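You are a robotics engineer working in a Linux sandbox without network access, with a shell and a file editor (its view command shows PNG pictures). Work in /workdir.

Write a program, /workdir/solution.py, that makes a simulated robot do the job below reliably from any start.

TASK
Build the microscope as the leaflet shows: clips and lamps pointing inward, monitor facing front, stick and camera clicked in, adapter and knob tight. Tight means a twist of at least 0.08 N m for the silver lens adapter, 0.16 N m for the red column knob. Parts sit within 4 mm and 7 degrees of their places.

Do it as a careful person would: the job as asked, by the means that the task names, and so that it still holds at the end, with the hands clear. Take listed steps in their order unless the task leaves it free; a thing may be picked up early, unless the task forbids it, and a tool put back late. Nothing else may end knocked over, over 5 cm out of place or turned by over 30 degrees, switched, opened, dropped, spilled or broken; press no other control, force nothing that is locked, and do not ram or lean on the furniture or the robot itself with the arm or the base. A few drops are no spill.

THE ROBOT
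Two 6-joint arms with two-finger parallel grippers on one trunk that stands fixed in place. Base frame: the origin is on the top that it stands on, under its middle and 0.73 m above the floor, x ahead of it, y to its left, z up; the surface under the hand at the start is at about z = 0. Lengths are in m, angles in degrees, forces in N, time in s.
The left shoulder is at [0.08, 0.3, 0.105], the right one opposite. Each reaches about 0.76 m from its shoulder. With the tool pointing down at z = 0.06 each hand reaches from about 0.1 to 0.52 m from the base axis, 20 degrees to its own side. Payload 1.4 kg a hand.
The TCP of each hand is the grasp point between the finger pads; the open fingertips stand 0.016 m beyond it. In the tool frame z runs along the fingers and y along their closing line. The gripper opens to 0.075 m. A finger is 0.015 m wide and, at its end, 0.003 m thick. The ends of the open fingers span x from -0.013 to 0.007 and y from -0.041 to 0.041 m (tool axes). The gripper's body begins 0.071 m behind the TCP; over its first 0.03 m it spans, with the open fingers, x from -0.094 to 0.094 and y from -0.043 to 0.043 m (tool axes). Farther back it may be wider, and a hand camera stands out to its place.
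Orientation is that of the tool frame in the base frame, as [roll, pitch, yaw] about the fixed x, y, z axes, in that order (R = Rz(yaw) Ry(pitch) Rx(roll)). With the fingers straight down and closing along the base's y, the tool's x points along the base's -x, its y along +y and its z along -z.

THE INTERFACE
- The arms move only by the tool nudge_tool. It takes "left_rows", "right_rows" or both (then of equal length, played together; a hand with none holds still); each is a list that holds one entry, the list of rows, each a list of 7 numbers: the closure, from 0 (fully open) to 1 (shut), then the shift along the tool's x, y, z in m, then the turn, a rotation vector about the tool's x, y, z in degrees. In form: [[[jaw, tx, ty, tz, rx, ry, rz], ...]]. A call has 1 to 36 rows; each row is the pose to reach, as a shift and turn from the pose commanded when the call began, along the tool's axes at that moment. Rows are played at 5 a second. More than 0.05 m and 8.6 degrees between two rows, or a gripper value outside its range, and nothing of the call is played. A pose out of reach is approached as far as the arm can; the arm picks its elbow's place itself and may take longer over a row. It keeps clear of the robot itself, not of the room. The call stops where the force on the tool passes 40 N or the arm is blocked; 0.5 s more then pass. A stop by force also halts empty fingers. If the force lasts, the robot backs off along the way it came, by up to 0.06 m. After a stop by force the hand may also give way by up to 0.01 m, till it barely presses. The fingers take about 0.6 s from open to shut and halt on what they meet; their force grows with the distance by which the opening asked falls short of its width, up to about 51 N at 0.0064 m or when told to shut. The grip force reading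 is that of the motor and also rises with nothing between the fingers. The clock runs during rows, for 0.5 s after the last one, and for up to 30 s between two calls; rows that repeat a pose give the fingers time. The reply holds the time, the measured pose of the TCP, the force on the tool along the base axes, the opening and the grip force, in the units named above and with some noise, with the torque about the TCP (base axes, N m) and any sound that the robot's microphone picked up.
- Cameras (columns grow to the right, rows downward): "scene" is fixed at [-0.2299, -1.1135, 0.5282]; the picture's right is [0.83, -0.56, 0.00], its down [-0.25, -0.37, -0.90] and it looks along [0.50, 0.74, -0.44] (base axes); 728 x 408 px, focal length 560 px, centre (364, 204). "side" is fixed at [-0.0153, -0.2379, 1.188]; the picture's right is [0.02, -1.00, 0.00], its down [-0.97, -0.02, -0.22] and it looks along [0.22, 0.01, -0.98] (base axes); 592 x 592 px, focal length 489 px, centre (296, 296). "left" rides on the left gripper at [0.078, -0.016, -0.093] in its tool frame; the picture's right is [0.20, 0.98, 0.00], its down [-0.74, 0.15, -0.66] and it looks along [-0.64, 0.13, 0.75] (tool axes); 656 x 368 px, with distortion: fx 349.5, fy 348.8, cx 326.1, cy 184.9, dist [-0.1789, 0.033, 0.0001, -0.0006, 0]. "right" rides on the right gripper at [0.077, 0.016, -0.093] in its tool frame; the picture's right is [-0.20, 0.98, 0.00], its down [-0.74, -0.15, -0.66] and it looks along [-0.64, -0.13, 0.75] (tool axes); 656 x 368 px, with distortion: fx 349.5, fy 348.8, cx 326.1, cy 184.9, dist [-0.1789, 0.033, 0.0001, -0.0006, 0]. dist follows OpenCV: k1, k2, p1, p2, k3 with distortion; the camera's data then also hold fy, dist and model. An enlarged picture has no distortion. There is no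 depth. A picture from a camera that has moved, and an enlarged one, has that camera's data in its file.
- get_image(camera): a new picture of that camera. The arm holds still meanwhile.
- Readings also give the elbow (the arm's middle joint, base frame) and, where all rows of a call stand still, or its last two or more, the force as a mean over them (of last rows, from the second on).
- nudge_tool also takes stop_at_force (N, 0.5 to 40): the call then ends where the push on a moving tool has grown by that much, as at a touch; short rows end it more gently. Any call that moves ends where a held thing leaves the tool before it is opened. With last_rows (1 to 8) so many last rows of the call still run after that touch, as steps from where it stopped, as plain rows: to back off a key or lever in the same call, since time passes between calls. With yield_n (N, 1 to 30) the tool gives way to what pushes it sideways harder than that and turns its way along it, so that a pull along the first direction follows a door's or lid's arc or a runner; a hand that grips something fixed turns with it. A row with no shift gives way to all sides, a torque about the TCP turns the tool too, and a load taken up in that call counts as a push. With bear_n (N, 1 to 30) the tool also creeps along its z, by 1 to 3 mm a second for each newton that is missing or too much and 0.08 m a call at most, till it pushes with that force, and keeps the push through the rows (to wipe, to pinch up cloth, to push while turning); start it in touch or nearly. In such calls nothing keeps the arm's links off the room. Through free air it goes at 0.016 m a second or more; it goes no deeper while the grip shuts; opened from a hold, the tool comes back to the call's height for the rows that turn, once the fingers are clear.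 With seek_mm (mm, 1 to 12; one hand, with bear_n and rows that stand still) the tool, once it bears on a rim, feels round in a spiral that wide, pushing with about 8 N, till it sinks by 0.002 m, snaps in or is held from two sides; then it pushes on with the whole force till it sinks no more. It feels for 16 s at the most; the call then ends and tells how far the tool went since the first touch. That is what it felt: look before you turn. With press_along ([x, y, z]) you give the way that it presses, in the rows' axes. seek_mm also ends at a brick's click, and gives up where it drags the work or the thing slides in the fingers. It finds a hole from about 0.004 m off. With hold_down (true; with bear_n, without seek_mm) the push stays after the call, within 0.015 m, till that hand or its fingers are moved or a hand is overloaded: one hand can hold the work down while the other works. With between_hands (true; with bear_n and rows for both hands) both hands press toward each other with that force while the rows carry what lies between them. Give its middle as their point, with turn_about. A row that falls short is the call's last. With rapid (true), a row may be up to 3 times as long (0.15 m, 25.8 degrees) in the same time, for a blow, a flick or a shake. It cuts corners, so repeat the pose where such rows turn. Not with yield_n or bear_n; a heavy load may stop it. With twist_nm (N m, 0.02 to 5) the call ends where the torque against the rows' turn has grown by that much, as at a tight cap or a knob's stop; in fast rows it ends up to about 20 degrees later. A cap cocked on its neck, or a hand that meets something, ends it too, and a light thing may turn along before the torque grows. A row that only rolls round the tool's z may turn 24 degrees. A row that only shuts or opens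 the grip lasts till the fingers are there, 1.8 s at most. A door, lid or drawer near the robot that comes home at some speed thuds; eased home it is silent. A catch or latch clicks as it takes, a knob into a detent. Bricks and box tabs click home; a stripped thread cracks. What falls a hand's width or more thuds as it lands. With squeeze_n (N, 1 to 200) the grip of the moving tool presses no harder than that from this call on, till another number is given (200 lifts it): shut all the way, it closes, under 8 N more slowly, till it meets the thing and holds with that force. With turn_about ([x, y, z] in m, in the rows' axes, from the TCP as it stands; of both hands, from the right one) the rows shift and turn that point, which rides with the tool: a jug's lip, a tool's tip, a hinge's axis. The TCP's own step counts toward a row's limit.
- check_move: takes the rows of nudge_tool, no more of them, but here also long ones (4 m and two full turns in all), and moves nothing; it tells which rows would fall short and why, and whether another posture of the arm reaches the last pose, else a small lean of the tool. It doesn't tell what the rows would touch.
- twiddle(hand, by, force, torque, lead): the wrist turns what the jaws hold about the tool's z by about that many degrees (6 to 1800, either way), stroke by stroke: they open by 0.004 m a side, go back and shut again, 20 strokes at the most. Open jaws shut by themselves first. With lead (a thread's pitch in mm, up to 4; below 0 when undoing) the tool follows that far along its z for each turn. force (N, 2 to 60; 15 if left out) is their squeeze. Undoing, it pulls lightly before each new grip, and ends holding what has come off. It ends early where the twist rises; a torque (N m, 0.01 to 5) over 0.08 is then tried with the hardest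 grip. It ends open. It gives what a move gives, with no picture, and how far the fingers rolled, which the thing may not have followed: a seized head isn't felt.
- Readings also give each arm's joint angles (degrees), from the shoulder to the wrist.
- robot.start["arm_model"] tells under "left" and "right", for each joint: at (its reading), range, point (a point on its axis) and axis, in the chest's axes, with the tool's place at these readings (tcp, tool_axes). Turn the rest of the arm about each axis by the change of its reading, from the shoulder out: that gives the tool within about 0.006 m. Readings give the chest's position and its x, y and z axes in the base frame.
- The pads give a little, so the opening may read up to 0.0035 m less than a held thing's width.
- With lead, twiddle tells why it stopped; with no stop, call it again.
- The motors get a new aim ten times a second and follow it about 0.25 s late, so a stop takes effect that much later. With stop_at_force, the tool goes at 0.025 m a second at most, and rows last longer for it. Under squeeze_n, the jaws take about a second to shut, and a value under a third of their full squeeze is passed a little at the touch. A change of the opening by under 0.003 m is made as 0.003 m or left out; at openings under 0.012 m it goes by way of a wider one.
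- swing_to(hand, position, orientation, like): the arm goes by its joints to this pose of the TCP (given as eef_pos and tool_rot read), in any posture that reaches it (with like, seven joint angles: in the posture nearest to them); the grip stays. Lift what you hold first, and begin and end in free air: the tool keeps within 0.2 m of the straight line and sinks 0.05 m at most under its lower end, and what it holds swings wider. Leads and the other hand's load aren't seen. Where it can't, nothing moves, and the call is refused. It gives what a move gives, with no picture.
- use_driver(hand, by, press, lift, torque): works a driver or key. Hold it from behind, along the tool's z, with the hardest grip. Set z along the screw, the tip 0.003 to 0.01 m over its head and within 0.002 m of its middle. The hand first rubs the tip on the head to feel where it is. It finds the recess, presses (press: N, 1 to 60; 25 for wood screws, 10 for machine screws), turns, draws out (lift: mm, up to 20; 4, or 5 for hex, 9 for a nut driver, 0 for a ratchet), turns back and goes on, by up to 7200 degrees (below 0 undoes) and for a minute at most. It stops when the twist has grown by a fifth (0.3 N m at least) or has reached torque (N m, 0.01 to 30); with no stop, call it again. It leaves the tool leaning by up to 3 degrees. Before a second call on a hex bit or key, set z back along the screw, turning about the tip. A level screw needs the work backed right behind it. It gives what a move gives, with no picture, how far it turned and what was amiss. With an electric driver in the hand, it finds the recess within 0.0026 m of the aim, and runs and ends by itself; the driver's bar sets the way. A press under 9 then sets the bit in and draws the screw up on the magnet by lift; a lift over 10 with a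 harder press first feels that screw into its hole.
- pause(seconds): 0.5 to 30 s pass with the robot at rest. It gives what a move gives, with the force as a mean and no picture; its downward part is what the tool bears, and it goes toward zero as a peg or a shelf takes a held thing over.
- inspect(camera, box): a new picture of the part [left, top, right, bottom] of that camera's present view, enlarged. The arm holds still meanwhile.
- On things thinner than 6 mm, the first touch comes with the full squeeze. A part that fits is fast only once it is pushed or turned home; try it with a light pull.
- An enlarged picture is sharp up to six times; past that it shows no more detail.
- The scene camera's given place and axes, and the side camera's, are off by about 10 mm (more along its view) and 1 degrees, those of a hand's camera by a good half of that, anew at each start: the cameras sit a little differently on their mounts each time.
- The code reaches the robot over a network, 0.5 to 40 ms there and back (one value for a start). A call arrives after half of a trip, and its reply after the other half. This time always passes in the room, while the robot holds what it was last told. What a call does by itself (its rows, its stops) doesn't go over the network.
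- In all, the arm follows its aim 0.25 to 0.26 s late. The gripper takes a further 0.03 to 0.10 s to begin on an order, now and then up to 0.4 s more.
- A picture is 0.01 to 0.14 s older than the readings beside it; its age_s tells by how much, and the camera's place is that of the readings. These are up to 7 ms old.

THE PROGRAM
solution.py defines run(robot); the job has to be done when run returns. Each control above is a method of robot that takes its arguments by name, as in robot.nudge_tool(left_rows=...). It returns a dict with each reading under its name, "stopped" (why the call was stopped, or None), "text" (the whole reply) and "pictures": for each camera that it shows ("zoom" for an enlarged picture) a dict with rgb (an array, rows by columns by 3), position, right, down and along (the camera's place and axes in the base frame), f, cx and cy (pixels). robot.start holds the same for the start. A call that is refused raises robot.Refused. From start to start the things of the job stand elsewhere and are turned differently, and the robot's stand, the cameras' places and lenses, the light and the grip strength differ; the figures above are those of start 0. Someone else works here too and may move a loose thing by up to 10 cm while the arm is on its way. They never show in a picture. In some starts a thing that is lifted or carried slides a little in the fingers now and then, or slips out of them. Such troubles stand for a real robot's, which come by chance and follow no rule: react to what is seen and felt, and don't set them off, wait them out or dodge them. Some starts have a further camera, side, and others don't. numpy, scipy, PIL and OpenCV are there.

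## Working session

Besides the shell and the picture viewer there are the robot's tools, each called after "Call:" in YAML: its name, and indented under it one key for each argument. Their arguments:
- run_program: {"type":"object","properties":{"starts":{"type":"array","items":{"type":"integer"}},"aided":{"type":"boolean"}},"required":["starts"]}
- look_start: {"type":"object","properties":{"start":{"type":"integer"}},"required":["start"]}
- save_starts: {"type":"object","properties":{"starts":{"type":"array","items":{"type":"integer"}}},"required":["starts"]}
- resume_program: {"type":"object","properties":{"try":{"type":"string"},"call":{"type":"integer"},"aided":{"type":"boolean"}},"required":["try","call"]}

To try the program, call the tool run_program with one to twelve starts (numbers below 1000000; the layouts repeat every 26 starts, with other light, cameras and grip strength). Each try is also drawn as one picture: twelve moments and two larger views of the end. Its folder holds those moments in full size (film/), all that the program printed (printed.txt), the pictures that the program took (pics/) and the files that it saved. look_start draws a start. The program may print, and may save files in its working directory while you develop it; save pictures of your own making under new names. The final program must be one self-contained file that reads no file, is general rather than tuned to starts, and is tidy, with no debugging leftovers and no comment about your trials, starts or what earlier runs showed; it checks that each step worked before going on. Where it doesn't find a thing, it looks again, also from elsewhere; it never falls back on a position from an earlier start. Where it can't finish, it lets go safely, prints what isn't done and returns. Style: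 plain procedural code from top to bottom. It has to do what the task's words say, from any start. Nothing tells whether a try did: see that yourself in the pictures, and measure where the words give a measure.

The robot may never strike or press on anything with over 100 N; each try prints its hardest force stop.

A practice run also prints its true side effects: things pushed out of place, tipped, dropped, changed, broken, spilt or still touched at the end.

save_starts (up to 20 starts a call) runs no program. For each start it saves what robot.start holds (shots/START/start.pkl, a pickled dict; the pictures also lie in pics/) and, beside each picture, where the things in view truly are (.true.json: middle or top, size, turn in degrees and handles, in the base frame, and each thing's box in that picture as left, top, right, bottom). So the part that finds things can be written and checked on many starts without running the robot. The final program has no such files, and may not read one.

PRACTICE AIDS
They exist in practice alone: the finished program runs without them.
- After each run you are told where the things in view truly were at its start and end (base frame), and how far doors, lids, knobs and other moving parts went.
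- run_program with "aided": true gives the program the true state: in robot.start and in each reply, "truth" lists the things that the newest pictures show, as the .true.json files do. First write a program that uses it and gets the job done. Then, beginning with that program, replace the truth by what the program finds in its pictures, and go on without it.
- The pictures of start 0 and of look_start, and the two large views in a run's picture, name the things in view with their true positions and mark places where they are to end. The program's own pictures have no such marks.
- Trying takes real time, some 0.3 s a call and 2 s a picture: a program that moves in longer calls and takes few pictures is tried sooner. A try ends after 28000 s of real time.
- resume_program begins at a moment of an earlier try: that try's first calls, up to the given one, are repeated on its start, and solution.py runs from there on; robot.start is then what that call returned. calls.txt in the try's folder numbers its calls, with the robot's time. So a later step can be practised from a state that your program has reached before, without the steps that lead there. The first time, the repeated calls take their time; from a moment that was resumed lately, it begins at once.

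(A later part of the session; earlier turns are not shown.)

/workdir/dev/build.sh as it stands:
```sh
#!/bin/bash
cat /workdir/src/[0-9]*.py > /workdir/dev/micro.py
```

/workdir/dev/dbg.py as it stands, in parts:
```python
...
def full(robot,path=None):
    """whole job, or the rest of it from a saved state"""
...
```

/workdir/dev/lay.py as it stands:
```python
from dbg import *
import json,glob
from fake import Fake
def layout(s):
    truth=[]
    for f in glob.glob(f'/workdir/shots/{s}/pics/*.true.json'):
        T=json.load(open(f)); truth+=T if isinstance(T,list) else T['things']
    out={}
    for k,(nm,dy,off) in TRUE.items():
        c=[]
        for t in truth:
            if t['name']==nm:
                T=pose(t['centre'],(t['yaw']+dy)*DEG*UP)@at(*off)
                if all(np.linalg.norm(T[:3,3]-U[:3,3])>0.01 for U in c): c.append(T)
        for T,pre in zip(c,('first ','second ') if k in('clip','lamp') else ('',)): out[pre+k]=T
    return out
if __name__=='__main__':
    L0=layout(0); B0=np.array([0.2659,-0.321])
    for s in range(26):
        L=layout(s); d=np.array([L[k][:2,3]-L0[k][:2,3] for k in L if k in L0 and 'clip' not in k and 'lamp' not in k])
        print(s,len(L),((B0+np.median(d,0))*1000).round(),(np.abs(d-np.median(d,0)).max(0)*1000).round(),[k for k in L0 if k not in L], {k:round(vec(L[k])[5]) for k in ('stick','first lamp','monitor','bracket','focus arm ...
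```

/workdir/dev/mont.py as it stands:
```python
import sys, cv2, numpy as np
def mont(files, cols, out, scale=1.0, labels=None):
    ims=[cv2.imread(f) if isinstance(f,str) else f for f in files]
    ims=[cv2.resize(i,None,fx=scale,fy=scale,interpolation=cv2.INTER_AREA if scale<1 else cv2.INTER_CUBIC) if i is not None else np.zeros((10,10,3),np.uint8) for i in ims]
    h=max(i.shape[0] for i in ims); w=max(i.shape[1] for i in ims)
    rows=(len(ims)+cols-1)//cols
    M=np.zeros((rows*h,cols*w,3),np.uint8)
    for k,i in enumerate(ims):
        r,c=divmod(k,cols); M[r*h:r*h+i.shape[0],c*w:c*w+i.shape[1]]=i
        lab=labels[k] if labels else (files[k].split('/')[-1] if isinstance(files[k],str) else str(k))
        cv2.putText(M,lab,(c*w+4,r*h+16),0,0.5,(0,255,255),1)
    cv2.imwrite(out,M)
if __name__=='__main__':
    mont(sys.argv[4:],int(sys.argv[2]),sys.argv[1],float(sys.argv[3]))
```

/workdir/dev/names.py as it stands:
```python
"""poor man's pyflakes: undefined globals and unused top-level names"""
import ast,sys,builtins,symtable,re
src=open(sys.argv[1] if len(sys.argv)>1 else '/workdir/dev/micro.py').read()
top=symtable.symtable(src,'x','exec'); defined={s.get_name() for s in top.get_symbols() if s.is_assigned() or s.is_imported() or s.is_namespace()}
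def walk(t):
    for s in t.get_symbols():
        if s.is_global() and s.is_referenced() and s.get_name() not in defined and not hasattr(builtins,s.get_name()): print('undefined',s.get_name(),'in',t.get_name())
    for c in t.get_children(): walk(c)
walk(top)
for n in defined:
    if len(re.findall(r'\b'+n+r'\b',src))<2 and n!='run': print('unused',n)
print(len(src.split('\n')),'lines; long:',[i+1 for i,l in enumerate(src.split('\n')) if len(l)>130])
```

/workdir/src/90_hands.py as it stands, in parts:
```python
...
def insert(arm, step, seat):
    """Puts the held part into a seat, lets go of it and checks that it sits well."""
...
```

```bash
cd /workdir; cat src/90_hands.py
```

```text
# ---------------------------------------------------------------------------------------------------
# Taking parts, passing them on and letting them go
# ---------------------------------------------------------------------------------------------------

SEEN = 0.27                                                       # share of its edges by which a thing counts as seen


def doubt(arm, guess, shift, turn):
    """Covariance of a pose from its own deviations along the base's axes and from those of the camera."""
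    return spread(shift, turn, level_frame(guess)) + spread(1.5, 0.35, inv(guess) @ camera_pose(arm, arm.joints))


def sight(arm, name, guess, *covers):
    """The pose of a thing in a new picture, or None. Each wider covariance has to give a clearly better fit."""
    corners = apply(guess, shape_of(name).corners)
    pic, best, best_score = photograph(arm, np.vstack([corners + 8 * MM, corners - 8 * MM])), None, SEEN / 1.2
    for cover in covers:
        T, score, _ = measure(pic, name, guess, cover)
        if score > 1.2 * best_score:
            best, best_score = T, score
        if best_score > 0.75:
            break
    return best


def tongue_turn(arm, name, guess):
    """By how many degrees a clip is turned from a pose, going by a new picture; None if that does not tell."""
    pic = photograph(arm, apply(guess @ YAWS, [(0.032, 0, 0), (0.01, 0, 0.016)]).reshape(-1, 3))
    seen = find_tongue(pic, name, measure(pic, name, guess, doubt(arm, guess, 0.7, 0.3))[0])
    return None if seen is None else yaw_of(inv(guess) @ seen)


def backed(T, distance):
    return T @ pose(-distance * UP)


def held_pose(arm):
    return tool(arm) @ arm.load.pose


def holds(arm, width):
    """Whether the shut fingers are as far apart as a part of this width would keep them."""
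    return width - 4.5 < arm.opening < width + 2


def come_in(arm, name, place, grip, opening, skew=(0, 0)):
    """Brings the open hand round a part, looking at it on the way."""
    in_air, standing = arm_holding(arm.job, name), holder_round(arm.job, name)
    shift, turn = (3, 3, 1), (0.3, 0.3, 0.7 if standing else 3)
    if has_fallen(arm.job, name) and name not in arm.job.done:
        shift, turn = (3, 3, 2.5), 1 if in_air else 2.5

    def aim(back):
        return backed(above_floor(skewed(place @ grip, *skew), 0 if in_air else floor_under(name, place), opening), back)

    set_jaw(arm, opening)
    joints = joints_for(arm, np.array([aim(back) for back in (0.1, 0.07, 0.035)]))
    usable = joint_room(arm, joints) > 0
    usable[usable] = room_at(arm, joints[usable]) > 4 * MM
    travel(arm, joints[0 if usable.all() else 1 if usable[1:].all() else 2])
    for back in (0.035, 0):
        place = sight(arm, name, place, doubt(arm, place, shift, turn))
        if place is None:
            raise Trouble(f"the {name} is not where it was")
        glide(arm, aim(back), within=None if back else 1.2)


def close_on(arm, name, grip, width):
    set_jaw(arm, 0)
    if not holds(arm, width):
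        raise Trouble(f"the {name} is not between the fingers")
    spin = tongue_turn(arm, name, tool(arm) @ inv(grip)) if kind_of(name) == "clip" else None
    grip = at(yaw=-spin) @ grip if spin else grip
    arm.load = Record(name=name, grip=grip, width=width, pose=inv(grip))
    see_load(arm)


def see_load(arm):
    """Finds how the part sits in the fingers, where it can only slide along their faces. Tells whether it shows."""
    load = arm.load
    if not holds(arm, load.width):
        raise Trouble(f"the {load.name} slipped out")
    guess = from_vector(to_vector(load.pose @ load.grip) * (1, 0, 1, 0, 1, 0)) @ inv(load.grip)
    covers = [spread((slide, 0.4, slide), (0.4, turn, 0.4), inv(guess) @ pose(PAD)) for slide, turn in ((2.5, 3), (5, 12))]
    seen = sight(arm, load.name, tool(arm) @ guess, *covers)
    if seen is not None:
        load.pose = inv(tool(arm)) @ seen
    slid = to_vector(pose(-PAD) @ load.pose @ load.grip @ pose(PAD))
    if np.linalg.norm(slid[:3]) > 4 * MM or np.linalg.norm(slid[3:]) > 5 * DEG:
        load.grip = inv(from_vector(to_vector(load.pose @ load.grip) * (1, 0, 1, 0, 1, 0)) @ inv(load.grip))
    arm.job.places[load.name] = held_pose(arm)
    return seen is not None


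def let_go(arm):
    """Opens the fingers as wide as there is room for, and draws them back."""
    width, start, arm.load = arm.load.width, tool(arm), None
    way = joints_for(arm, start @ BACK)
    room = [clearance(arm, way, width + extra, obstacles(arm), enough=3.5 * MM).min() for extra in OPENINGS]
    set_jaw(arm, width + OPENINGS[np.argmax(np.array(room) > max(room) - 0.5 * MM)])
    glide(arm, backed(start, 0.035))


def turned_about(T, point, yaws):
    """A pose turned about the vertical through a point, by each of some angles in degrees."""
    return pose(point, np.multiply.outer(yaws, DEG * UP)) @ pose(-point) @ T


def draw_out(arm, holder):
    """Works the held part out of a holder. If the holder comes along, both are put back."""
    job, name, start, count = arm.job, arm.load.name, tool(arm), np.arange(1, 13)
    seat, rest = job.contents[holder].pop(name), job.places[holder]
    way = raised(turned_about(start, held_pose(arm)[:3, 3], 3 * np.sin(count * np.pi / 2)), 1.5 * MM * count)
    play_freely(arm, [joints for joints in joints_for(arm, way) if joint_room(arm, joints) > 0] or [arm.joints])
    glide(arm, raised(start, 0.03), step=0.005)
    pic = photograph(arm, apply(rest, 1.1 * SHAPES[holder].corners))
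    _, resting, _ = measure(pic, holder, rest, doubt(arm, rest, (3, 3, 0.5), (0.3, 0.3, 3)))
    _, hanging, _ = measure(pic, holder, held_pose(arm) @ inv(seat), spread(2.5, (7, 3, 3), seat))
    if hanging < 1.5 * max(resting, SEEN):
        return
    glide(arm, start, step=0.005)
    if (tool(arm) - start)[2, 3] > 4 * MM:
        return glide(arm, raised(start, 0.03), step=0.005)
    press(arm, 0)
    let_go(arm)
    job.contents[holder][name] = seat
    job.missing.append(name)
    raise Trouble(f"the {holder} comes along with the {name}")


def take(plan):
    """Picks a part up. Until it is in the hand it counts as missing."""
    arm, name, job = plan.arm, plan.name, plan.arm.job
    make_room(arm)
    job.missing.append(name)
    come_in(arm, name, plan.place, plan.grip, plan.width + WIDER + abs(plan.skew[0]), plan.skew)
    close_on(arm, name, plan.grip, plan.width)
    job.missing.remove(name)
    if holder_round(job, name):
        draw_out(arm, holder_round(job, name))
    else:
        glide(arm, raised(tool(arm), 0.03), step=0.005)
    see_load(arm)


def carry(arm, place):
    travel(arm, joints_for(arm, place @ inv(arm.load.pose)))


def hand_over(giver, move):
    name = giver.load.name
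    make_room(giver)
    carry(giver, move.place)
    see_load(giver)
    come_in(move.taker, name, held_pose(giver), move.grip, move.width + WIDER)
    close_on(move.taker, name, move.grip, move.width)
    let_go(giver)
    see_load(move.taker)
    park(giver)


def press(arm, force):
    """Pushes the held part straight down with a force; with none, the arm relaxes where it is."""
    lean = lean_for(arm, arm.joints, held_pose(arm)[:3, 3], -force * UP)
    play(arm, [arm.joints] * 4, np.linspace(arm.aim - arm.read, lean, 5)[1:])


def put_down(arm, rest):
    """Stands the held part on the table."""
    carry(arm, raised(rest, 0.03))
    see_load(arm)
    glide(arm, raised(rest, 3 * MM) @ inv(arm.load.pose))
    for force in (3, 3, 0):
        press(arm, force)
    arm.job.places[arm.load.name] = rest
    let_go(arm)


# ---------------------------------------------------------------------------------------------------
# Putting parts in
# ---------------------------------------------------------------------------------------------------

def see_parent(arm, parent):
    guess = arm.job.places[parent]
    shift, turn = {"base": (0.5, 0.1), "holder": ((3, 3, 0.5), (0.3, 0.3, 2))}.get(parent, (0.5, (0.7, 0.7, 1.3)))
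    return sight(arm, parent, guess, doubt(arm, guess, shift, turn))


def see_on_parent(arm, name, parent, *deviations):
    """The pose of a part in the frame of the thing that takes it, as seen from where the arm is, or None."""
    under, places = see_parent(arm, parent), arm.job.places
    if under is None:
        return None
    guess = under @ inv(places[parent]) @ places[name]
    seen = sight(arm, name, guess, *[spread(shift, turn, level_frame(guess)) for shift, turn in deviations])
    return None if seen is None else inv(under) @ seen


def goal_seen_by_other(arm, parent, seat):
    """The seat's pose as the other hand's camera finds it beside the held part, or None."""
    helper, name = other_arm(arm), arm.load.name
    arm.job.places[name] = held_pose(arm)
    joints, share = clear_view(helper, (name, parent))
    if share < 0.1:
        return None
    travel(helper, joints)
    seen = see_on_parent(helper, name, parent, (2, 1))
    park(helper)
    return None if seen is None else held_pose(arm) @ inv(seen) @ seat


def height_over(arm, goal):
    return (inv(goal) @ held_pose(arm))[2, 3]


def line_up(arm, step, seat, helped):
    """Holds the part just over its seat, correcting by sight. Gives the seat's pose."""
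    for _ in range(4):
        see_load(arm)
        parent = see_parent(arm, step.parent)
        goal = (arm.job.places[step.parent] if parent is None else parent) @ seat
        over = raised(goal, step.depth + 3 * MM)
        if np.linalg.norm(to_vector(inv(over) @ held_pose(arm)) * [1, 1, 0.5, 0.06, 0.06, 0.06]) < 2.5 * MM:
            break
        glide(arm, over @ inv(arm.load.pose), within=1.2)
    better = goal_seen_by_other(arm, step.parent, seat) if helped or (parent is None and step.parent != "base") else None
    if better is None:
        return goal
    glide(arm, raised(better, step.depth + 3 * MM) @ inv(arm.load.pose), within=1.2)
    return better


def wipe(arm, goal, reach, push):
    """Wipes the part to and fro over its seat under a light push, each time in another direction, so that it drops in."""
    count = np.arange(1, 19)
    angles = arm.job.rng.uniform(0, np.pi) + count * np.pi / len(count)
    ways = np.sin(count * np.pi / 3)[:, None] * np.c_[np.cos(angles), np.sin(angles), 0 * angles]
    places = raised(goal, height_over(arm, goal)) @ pose(reach * ways, np.outer(np.sin(1.3 * count), DEG * UP))
    path = joints_for(arm, places @ inv(arm.load.pose))
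    if np.isfinite(path).all():
        play(arm, path, lean_for(arm, path, places[0, :3, 3], 1.2 * ways - push * UP))


def move_to_height(arm, goal, height):
    """Moves the part straight up or down to a height over its seat, unless it meets something."""
    play(arm, straight_line(arm, raised(tool(arm), height - height_over(arm, goal)), 0.004), stop_at_force=12)


def engage(arm, step, goal, leeway):
    """Feels for the seat with the part's end. Tells whether it has dropped in."""
    play(arm, straight_line(arm, raised(goal, step.depth - 2 * MM) @ inv(arm.load.pose), 0.002))
    middle = goal
    for reach in (2, 2.7, 3.4):
        wipe(arm, middle, reach * MM, 2.5)
        middle = pose((goal - held_pose(arm))[:3, 3] * (0.5, 0.5, 0)) @ middle
        press(arm, 6)
        if height_over(arm, goal) < step.depth - step.free + leeway:
            return True
        press(arm, 1)
    return False


def slide_home(arm, step, goal):
    """Lowers the part until it rests on its seat, working it free where it sticks. Tells whether it got there."""
    for attempt in range(4):
        move_to_height(arm, goal, -1.5 * MM)
        press(arm, 4)
        if height_over(arm, goal) < min(0.3 * step.depth, (2 + attempt) * MM):
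            return True
        wipe(arm, goal, 1.5 * MM, 4)
    return False


def click_in(arm, snaps):
    """Pushes harder and harder until one more snap is heard, unless the part skids away. Tells whether it snapped in."""
    start = tool(arm)
    for force in range(10, 35, 4):
        if arm.job.snaps > snaps or np.linalg.norm((tool(arm) - start)[:2, 3]) > (2 + 0.3 * force) * MM:
            break
        press(arm, force)
    return arm.job.snaps > snaps


def stroke_range(arm, joints_at):
    """The widest stretch of turns, round the present one, that the arm has room for."""
    yaws = np.arange(-75, 76, 5)
    joints = joints_at(yaws)
    good = joint_room(arm, joints) > 3 * DEG
    good[good] = clearance(arm, joints[good], arm.load.width + LOOSER, obstacles(arm)) > 3 * MM
    blocked = np.r_[-80, yaws[~good], 80]
    return blocked[blocked > 0].min() - 5, blocked[blocked < 0].max() + 5


def twist_of(reply, arm, axis):
    """The clockwise twist that the hand puts on a part."""
    lever = (tool(arm) - axis)[:3, 3]
    return (reply[arm.hand + "_wrist_torque"] + np.cross(lever, reply[arm.hand + "_contact_force"])) @ axis[:3, 2]


def screw(arm, step, goal):
    """Runs a part down its thread stroke by stroke. Tells whether the twist has grown by as much as is wanted."""
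    (whole, wanted), load = step.thread, arm.load
    start, yaw, turned, running, ending = (inv(goal) @ held_pose(arm))[:3, 3], 0, 0, [], []

    def joints_at(yaws):
        place = start * (1, 1, max(0, 1 - turned / whole))
        return joints_for(arm, goal @ pose(place, np.outer(yaws, DEG * UP)) @ inv(load.pose))

    def grip_anew():
        """Takes the part at the start of a stroke, high enough for the fingers to stay off what is under it."""
        for higher in (2, 4, 6):
            press(arm, 0)
            set_jaw(arm, load.width + LOOSER)
            load.pose = inv(raised(load.grip, higher * MM))
            play(arm, joints_at(np.linspace(yaw if higher == 2 else first, first, 15)))
            set_jaw(arm, 0)
            if holds(arm, load.width - 1):
                return
        raise Trouble(f"the {load.name} is not between the fingers")

    first, last = stroke_range(arm, joints_at)
    while turned < whole + 900 and first - last >= 15:
        if yaw <= last:
            grip_anew()
            yaw = first
        late = turned > whole - 300 or (turned > whole / 2 and running[-1] > np.median(running) + wanted)
        by = min(yaw - last, 8 if late else 40)
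        path = joints_at(np.linspace(yaw, yaw - by, 2 + by // 5)[1:])
        reply = play(arm, path, lean_for(arm, path, goal[:3, 3], -UP * (step.push if late else 3)))
        yaw, turned = yaw - by, turned + by
        (ending if late else running).append(twist_of(reply, arm, goal))
        if len(ending) >= 3 and np.mean(ending[-3:]) > np.median(running) + wanted:
            return True
    return False


def gap_to_seat(arm, name, step, seat):
    """How far a part is from its seat (1 at 3 mm or 5 degrees), seen from here or from a clearer view; None if not seen."""
    job, gaps = arm.job, []
    for looker in (None, arm, other_arm(arm), arm):
        if looker:
            make_room(looker)
            joints, share = clear_view(looker, (name, step.parent))
            if share < 0.1:
                continue
            travel(looker, joints)
        seen = see_on_parent(looker or arm, name, step.parent, (1, 1), ((2, 2, 6), (2, 2, 6)))
        if seen is not None:
            off = to_vector(inv(seat) @ seen) * [1, 1, 1, 1, 1, PARTS[step.kind].turn and step.kind != "clip"]
            gaps.append(max(np.linalg.norm(off[:3]) / (3 * MM), np.linalg.norm(off[3:]) / (5 * DEG)))
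            if gaps[-1] < 1 or len(gaps) == 2:
                break
    return min(gaps, default=None)


def insert(arm, step, seat):
    """Puts the held part into a seat, lets go of it and checks that it sits well."""
    job, load = arm.job, arm.load
    make_room(arm)
    carry(arm, raised(job.places[step.parent] @ seat, step.depth + 5 * MM))
    snaps = job.snaps
    for attempt in range(6):
        goal = line_up(arm, step, seat, attempt > 1)
        home = engage(arm, step, goal, 0.3 * MM * attempt) and (
            screw(arm, step, goal) if step.thread else click_in(arm, snaps) if step.clicks else slide_home(arm, step, goal))
        press(arm, 0)
        if home:
            job.places[load.name] = job.places[step.parent] @ seat @ step.sag
            let_go(arm)
            gap = gap_to_seat(arm, load.name, step, seat @ step.sag)
            if gap is None:
                job.missing.append(load.name)
                raise Trouble(f"the {load.name} is not seen in its seat")
            if gap < 1 and (job.snaps > snaps or not step.clicks):
                return
            make_room(arm)
            come_in(arm, load.name, job.places[load.name], load.grip, load.width + LOOSER)
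            close_on(arm, load.name, load.grip, load.width)
        move_to_height(arm, goal, step.depth + 5 * MM)
    raise Trouble(f"the {load.name} does not go in")


def clip_turn(job, name, goal):
    """How far a clip is turned on its pin, in degrees."""
    for arm in sorted(job.arms.values(), key=lambda arm: np.linalg.norm((tool(arm) - goal)[:3, 3])) * 2:
        make_room(arm)
        joints, share = clear_view(arm, (name,))
        if share > 0.3:
            travel(arm, joints)
            turn = tongue_turn(arm, name, goal)
            if turn is not None:
                return turn
    raise Trouble("its tongue is not seen")


def turn_clip(job, name, goal):
    """Takes a clip by the top of its hub, in the grip that has the most room, and turns it to a goal."""
    place, width = job.places[name], PARTS["clip"].pinches[0][1]
    around, tilt, lean = DEG * job.rng.uniform((0, -100, -12), (360, 100, 12), (8000, 3)).T
    grips = (pose(12 * MM * UP, np.outer(around, UP)) @ pose(turn=np.outer(lean, (1, 0, 0)))
             @ pose(turn=np.outer(tilt, (0, 1, 0))) @ FINGERS_DOWN @ pose(-PAD))
    opening, others = width + OPENINGS[-1], {other: T for other, T in job.places.items() if other != name}
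    grips = above_floor(grips, 0, opening)
    costs = {arm: strain(arm, np.array([place, goal])[:, None] @ grips, opening, others, 0).max(0) + np.abs(lean)
             for arm in job.arms.values()}
    arm = min(costs, key=lambda arm: costs[arm].min())
    if np.isinf(costs[arm].min()):
        raise Trouble("there is no room to take it")
    make_room(arm)
    grip = grips[costs[arm].argmin()]
    come_in(arm, name, place, grip, opening)
    close_on(arm, name, grip, width)
    try:
        glide(arm, turned_about(tool(arm), held_pose(arm)[:3, 3], yaw_of(inv(held_pose(arm)) @ goal)), step=0.004)
        press(arm, 0)
    finally:
        job.places[name] = goal
        let_go(arm)
```

```bash
cd /workdir; cat src/80_plan.py; cat dev/show.sh; cat dev/p1.py
```

```text
# ---------------------------------------------------------------------------------------------------
# Choosing grasps that lead from where a part lies to where it goes
# ---------------------------------------------------------------------------------------------------

PAD = MM * np.array([-2, 0, 7])                                   # the spot of the fingers that pinches
TIPS = MM * np.array([(5.7, 0, 15.7), (-7.5, 0, 15.7)])
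BACK = pose(np.outer([0, -0.017, -0.035], UP))                    # the way in and out along the fingers
WIDER = 16                                                        # opening beyond a part's width, to come round it
LOOSER = 10                                                       # the same, to leave it
OPENINGS = (WIDER, LOOSER, 7)
EXTRA_MOVE = 0.45                                                 # cost of handing a part over or putting it down


def above_floor(T, floor=0, opening=0):
    """Tool poses raised as far as the fingertips need."""
    lowest = apply(T, TIPS)[..., 2].min(-1) - np.abs(T[..., 2, 1]) * opening * MM / 2
    return raised(T, np.maximum(0, floor + 2 * MM - lowest))


def hand_balls(hand, width, grip):
    """Centres and radii of the balls round an open hand on its way in to a grip."""
    balls = arm_balls(hand, width + WIDER)
    balls = balls[balls[:, 0] == 6]
    return apply(grip @ BACK[::2], balls[:, 1:4]).reshape(-1, 3), np.tile(balls[:, 4], 2)


@lru_cache(None)
def grips_for(kind, hand, fallen=False):
    """The ways to hold a part: tool poses in its frame, the widths pinched and a cost for being second best."""
    found, tilts = [], range(-180, 180, 6) if fallen else range(-102, 103, 6)
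    pinches = [(np.eye(4), *pinch) for pinch in PARTS[kind].pinches]
    pinches += [(ACROSS, *pinch) for pinch in PARTS[kind].edgewise if fallen]
    for side, cost, width, points, azimuths in pinches:
        for point, azimuth, tilt in product(points, azimuths, tilts):
            grip = at(*point) @ side @ at(yaw=azimuth - 90) @ pose(turn=(0, tilt * DEG, 0)) @ FINGERS_DOWN @ pose(-PAD)
            grip = above_floor(grip)
            centres, radii = hand_balls(hand, width, grip)
            gap = (distances(centres, SHAPES[kind].solids) - radii).min()
            if gap > 2.5 * MM:
                found.append((grip, width, cost + 0.001 * abs(tilt) + 0.05 * (tilt > 0) + 0.3 * (gap < 4 * MM)))
    poses, widths, costs = map(np.array, zip(*found))
    return Record(poses=poses, widths=widths, costs=costs)


def strain_of(ease):
    return np.where(ease > 0.1, 1.5 * (1 - np.minimum(ease, 1)) ** 2, np.inf)


def strain(arm, tools, openings, places, lift, lean=0):
    """How hard it is to come in to tool poses and lift from them: 0 with room to spare, infinite if it cannot be done.

    On its way in the tool may lean a little to spare a joint, and on its way up by lean degrees."""
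    shares = np.array([0.3, 0.6, 1])
    ease = np.where(joint_room(arm, joints_for(arm, tools)) > 0, 1.0, -1)
    tools, openings, near = tools[ease > 0, None], np.broadcast_to(openings, ease.shape)[ease > 0], ease > 0
    joints = joints_for(arm, np.concatenate([tools @ BACK, raised(tools, lift * shares)], 1))
    room = joint_room(arm, joints) / DEG + np.r_[0, 3, 6, lean * shares]
    each = np.where(swing_is_safe(joints), room / 8, -1).min(1)
    for opening in np.unique(openings):
        some = (each > 0.1) & (openings == opening)
        if some.any():
            each[some] = np.minimum(each[some], clearance(arm, joints[some], opening, places, enough=5 * MM).min(1) / (5 * MM))
    ease[near] = each
    return strain_of(ease)


def skewed(grips, twist, lean):
    """Grips that come in turned about the vertical and leaning sideways; a light part turns with the closing fingers."""
    pinch = apply(grips, [PAD])[..., 0, :]
    return pose(pinch) @ at(yaw=twist) @ pose(turn=lean * DEG * np.cross(grips[..., :3, 1], UP)) @ pose(-pinch) @ grips


def strain_on_table(arm, rests, grips, places, twist=0, lean=0, floor=0):
    plain, openings = rests[:, None] @ grips.poses, grips.widths + WIDER + abs(twist)
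    slant, tools = np.abs(plain[..., 2, 1]), above_floor(skewed(plain, twist, lean), floor, openings)
    tools[(slant > 0.25) & (tools[..., 2, 3] > plain[..., 2, 3] + 2 * MM)] = np.nan
    return strain(arm, tools, openings, places, 0.03, 5) + abs(twist) / 20 + abs(lean) / 10 + slant / 2


def strain_at_goal(arm, goals, grips, widths, step, places):
    """The strain at each of the goals' turns, counting the stroke of a screwed part on from there."""
    tools = goals[:, None] @ grips
    each = strain(arm, tools, widths + LOOSER, places, step.depth + 4 * MM)
    joints = joints_for(arm, tools[np.isfinite(each)])
    pushing = own_clearance(arm, joints + lean_for(arm, joints, goals[0, :3, 3], -step.push * UP), 0)
    each[np.isfinite(each)] += np.clip(0.4 - pushing / 0.015, 0, 1)
    return np.max([np.roll(each, turn, 0) for turn in range(1 + step.stroke // 15)], 0)


def has_room(name, poses, places, margin):
    """At which poses a part keeps a margin to all else but the table."""
    S = shape_of(name)
    skin = apply(poses, np.vstack([S.corners[::2], S.inside[::2]])).reshape(-1, 3)
    gaps = [distances(apply(inv(T), skin), shape_of(other).solids) for other, T in places.items() if other != "table"]
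    return np.min(gaps, 0).reshape(len(poses), -1).min(1) > margin


def by_passing(job, name, grips, costs, places):
    """For each hand and grip, the least cost of going on by handing the part over in the air, and how that is done."""
    spots = job.rng.uniform((0.26, -0.15, 0.12), (0.42, 0.15, 0.24), (600, 3))
    leans = job.rng.normal(size=spots.shape) * job.rng.choice((0.25, 0.7, 1.3), (len(spots), 1), p=(0.4, 0.4, 0.2))
    meetings = pose(spots, leans) @ YAWS[job.rng.integers(len(YAWS), size=len(spots))]
    meetings, found = meetings[has_room(name, meetings, places, 0.03)][:320], {}
    for giver, taker in permutations(job.arms.values()):
        give, take, after = grips[giver.hand], grips[taker.hand], costs[taker.hand]
        best, moves = found[giver.hand] = np.full(len(give.poses), np.inf), np.full(len(give.poses), None)
        giving = np.full((len(meetings), len(best)), np.nan)
        hands = [hand_balls(giver.hand, width, grip) for width, grip in zip(give.widths, give.poses)]
        chosen = [j for j in np.argsort(after + job.rng.uniform(0, 0.1, len(after)))[:16] if np.isfinite(after[j])]
        for j, turn in product(chosen, symmetries(name)[::max(1, len(symmetries(name)) // 4)]):
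            grip, width = turn @ take.poses[j], take.widths[j]
            receiving = strain(taker, meetings @ grip, width + WIDER, places, 0.02)
            new = (receiving < 0.3) & np.isnan(giving[:, 0])
            giving[new] = strain(giver, meetings[new, None] @ give.poses, give.widths + WIDER, places, 0.02)
            both = np.nan_to_num(giving, nan=np.inf, posinf=np.inf) + receiving[:, None] + after[j] + EXTRA_MOVE
            centres, radii = hand_balls(taker.hand, width, grip)
            for i in np.flatnonzero(both.min(0) < np.minimum(best, costs[giver.hand])):
                gap = (cdist(hands[i][0], centres) - hands[i][1][:, None] - radii).min()
                cost = both[:, i].min() + strain_of(gap / (10 * MM))
                if cost < best[i]:
                    best[i] = cost
                    moves[i] = Record(taker=taker, grip=grip, width=width, place=meetings[both[:, i].argmin()])
    return found


def resting_places(job, name, places):
    """Up to ten spots where a part can stand, each as its poses at all yaws and which of them are free."""
    if kind_of(name) in PEGS:
        return [(places["holder"] @ CONTENTS["holder"][name] @ YAWS, np.arange(0, 360, 15) % PEGS[kind_of(name)] == 0)]
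    spots = [job.places[name][:3, 3] * (1, 1, 0), *job.rng.uniform((0.18, -0.65, 0), (0.45, 0.6, 0), (150, 3))]
    options = ((pose(spot) @ YAWS, has_room(name, pose(spot) @ YAWS, places, 0.025)) for spot in spots)
    return list(islice((option for option in options if option[1].mean() > 0.25), 10))


def by_resting(job, name, grips, costs, places, later):
    """The same for putting the part down, to be taken anew when things stand at their later places."""
    found = {hand: (np.full(len(g.poses), np.inf), np.full(len(g.poses), None)) for hand, g in grips.items()}
    alike = len(symmetries(name))
    for rests, free in resting_places(job, name, places):
        retaking = {hand: strain_on_table(job.arms[hand], rests, g, later) for hand, g in grips.items()}
        after = np.min([(retaking[hand] + costs[hand] + g.costs / 5).min(1) for hand, g in grips.items()], 0)
        after = np.where(free, np.tile(after.reshape(alike, -1).min(0), alike), np.inf)
        for hand, (best, moves) in found.items():
            putting = retaking[hand] if later is places else strain_on_table(job.arms[hand], rests, grips[hand], places)
            total = putting + after[:, None] + EXTRA_MOVE
            for i in np.flatnonzero(total.min(0) < best):
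                best[i], moves[i] = total[:, i].min(), Record(taker=None, place=rests[total[:, i].argmin()])
    return found


def arm_holding(job, name):
    return next((arm for arm in job.arms.values() if arm.load and arm.load.name == name), None)


def strain_to_take(job, name, grips, places, skews=((0, 0),)):
    """For each hand the cost of each grip on a lying part, by skew, by the part's turn and by grip."""
    rests, others = places[name] @ symmetries(name), {other: T for other, T in places.items() if other != name}
    floor = floor_under(name, places[name])
    return {hand: np.array([strain_on_table(job.arms[hand], rests, g, others, *skew, floor) for skew in skews]) + g.costs / 5
            for hand, g in grips.items()}


def skews_for(job, name, grips):
    """The twists and leans worth trying on a part: none while a plain grip does well, or where it stands on a peg."""
    if holder_round(job, name) and kind_of(name) in PEGS:
        return [(0, 0)]
    awkward = min(costs.min() for costs in strain_to_take(job, name, grips, job.places).values()) > 1
    twists = (0, 7, -7, 14, -14, 21, -21) if name == "monitor" or (awkward and PARTS[kind_of(name)].turn) else (0,)
    return list(product(twists, (0, 7, -7, 14, -14) if awkward else (0,)))


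def plan_moves(job, name, step, later=None):
    """How to take a part so that it can go into its seat, and what to do with it first where no one grasp does well.

    Given the places that things will have later, the plan is to put the part down where it will be easy to take."""
    places = {other: T for other, T in job.places.items() if other != name}
    then = {other: T for other, T in later.items() if other != name} if later else places
    arm, turns = arm_holding(job, name), symmetries(name)
    grips = {hand: grips_for(kind_of(name), hand, not arm and has_fallen(job, name)) for hand in job.arms}
    skews = [(0, 0)] if arm else skews_for(job, name, grips)
    if arm:
        g = grips[arm.hand]
        grips[arm.hand] = Record(poses=np.r_[[arm.load.grip], g.poses], widths=np.r_[arm.load.width, g.widths],
                                 costs=np.r_[0, g.costs])
        taking = {arm.hand: np.r_[0, g.costs + np.inf][None, None]}
    else:
        taking = {hand: each + job.rng.uniform(0, 0.1 * job.failures, each.shape)
                  for hand, each in strain_to_take(job, name, grips, job.places, skews).items()}
    goals = then[step.parent] @ step.seat @ turns
    costs = {hand: strain_at_goal(job.arms[hand], goals, g.poses, g.widths, step, then).min(0) + g.costs
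             for hand, g in grips.items()}
    moves = {hand: np.full(len(g.poses), None) for hand, g in grips.items()}
    for count in range(1, 5):
        least = min((taking[hand] + costs[hand]).min() for hand in taking)
        if not later and least < 0.2 + EXTRA_MOVE * (1 if count < 3 else 2.6):
            break
        found = by_passing(job, name, grips, costs, then) if count % 2 else by_resting(job, name, grips, costs, places, then)
        for hand, (new, how) in found.items():
            better = (new < costs[hand]) | bool(later and count == 2)
            costs[hand], moves[hand] = np.where(better, new, costs[hand]), np.where(better, how, moves[hand])
        if later and count == 2:
            break
    hand = min(taking, key=lambda hand: (taking[hand] + costs[hand]).min())
    total = taking[hand] + costs[hand]
    skew, turn, i = np.unravel_index(total.argmin(), total.shape)
    return Record(cost=total.min(), arm=job.arms[hand], name=name, place=job.places[name] @ turns[turn], move=moves[hand][i],
                  grip=grips[hand].poses[i], width=grips[hand].widths[i], skew=skews[skew])


def waiting(job, step, done=None):
    """The parts that could serve for a step."""
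    return [name for name in job.places if kind_of(name) == step.kind and name not in (job.done if done is None else done)]


def places_after(job, count):
    """Where things will be once so many steps are done."""
    places, done = dict(job.places), list(job.done)
    for step in LEAFLET[len(done):count]:
        done.append(waiting(job, step, done)[0])
        places[done[-1]] = places[step.parent] @ step.seat
    return places


def shut_in(job):
    """The parts of later steps that the next step would make much harder to take, each with the number of its step."""
    now = len(job.done)
    for number, step in enumerate(LEAFLET):
        if step.kind != LEAFLET[now].kind and number > now and len(waiting(job, step)) == 1:
            name, = waiting(job, step)
            grips = {hand: grips_for(step.kind, hand) for hand in job.arms}

            def least(count):
                return min(costs.min() for costs in strain_to_take(job, name, grips, places_after(job, count)).values())

            if least(number) > 0.3 and min(least(number), least(now + 1)) > least(now) + 0.25:
                yield name, number
#!/bin/bash
awk -v a=$2 -v b=$3 'match($0,/\[[0-9]+\]/){n=substr($0,RSTART+1,RLENGTH-2)+0} n>=a&&n<=b' /workdir/runs/$1/log.txt | sed 's/^ *//' | tr -s ' ' | cut -c1-170
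from lay import *
BASES=pickle.load(open('/workdir/dev/bases.pkl','rb'))
def scene(s):
    job=begin(Spy(Fake(s))); del job.places['anything']; L=layout(s); job.places['base']=job.places['surroundings']=BASES[s]
    lamps=sorted((L['first lamp'],L['second lamp']),key=lambda T:T[1,3]); L['first lamp'],L['second lamp']=lamps
    job.places.update(L); job.places['holder']=lamps[0]@at(z=-18); job.places['stand']=L['monitor']@at(z=-5)
    for a in job.arms.values(): a.joints=PARKED[a.hand]
    return job
if __name__=='__main__':
  for s in map(int,sys.argv[1:]):
    job=scene(s); t=time.time(); line=f'{s:2d} '
    for st in LEAFLET:
        for name,k in shut_in(job):
            p=plan_moves(job,name,LEAFLET[k],places_after(job,k)); line+=f'[{name[:3]} {words(p)}]'
            if np.isfinite(p.cost): job.places[name]=p.move.place
        goal=job.places[st.parent]@st.seat
        p=min((plan_moves(job,n,st) for n in waiting(job,st)),key=lambda p:p.cost); name=p.name
        line+=st.kind[:3]+(' '+words(p) if p.cost>0.25 else '')
        if p.move and not p.move.taker and np.isfinite(p.cost): job.places[name]=p.move.place; line+=' '+words(plan_moves(job,name,st))
        line+='|'; job.places[name]=goal; job.done.append(name)
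    print(line,round(time.time()-t),__import__('resource').getrusage(0).ru_maxrss//1024,flush=True)
```

```bash
cd /workdir/dev; sh build.sh; python3 names.py; (timeout 500 python3 p1.py 12 11 > /tmp/a.txt 2>&1 &) ; timeout 500 python3 p1.py 21 1; sleep 5; cat /tmp/a.txt; cat > /workdir/solution.py <<'E'
import sys; sys.path.insert(0,'/workdir/dev')
from dbg import *
def run(robot): full(robot)
E
df -h /workdir | tail -1
```

```text
2119 lines; long: []
21 pla|cli|cli|sti|lam|lam 0.46 l+0_ 0.01 l+12|lon|foc|len 0.47 r+0_ 0.02 r+18|ada|cam|sho|bra 0.44 r+30|kno|mon 0.63 r-6>l+72| 23 141
 1 pla|cli|cli|sti|lam|lam|lon|foc|len|ada|cam|sho|bra 0.35 r+42|kno|mon| 14 141
12 pla|cli|cli|sti|lam|lam|lon|foc|len|ada|cam|sho|bra 0.58 r+18>l+78|kno|mon 1.10 r+36_ 0.65 r+6>l+96| 34 171
/dev/vda        252G  5.4G   76G   7% /
```

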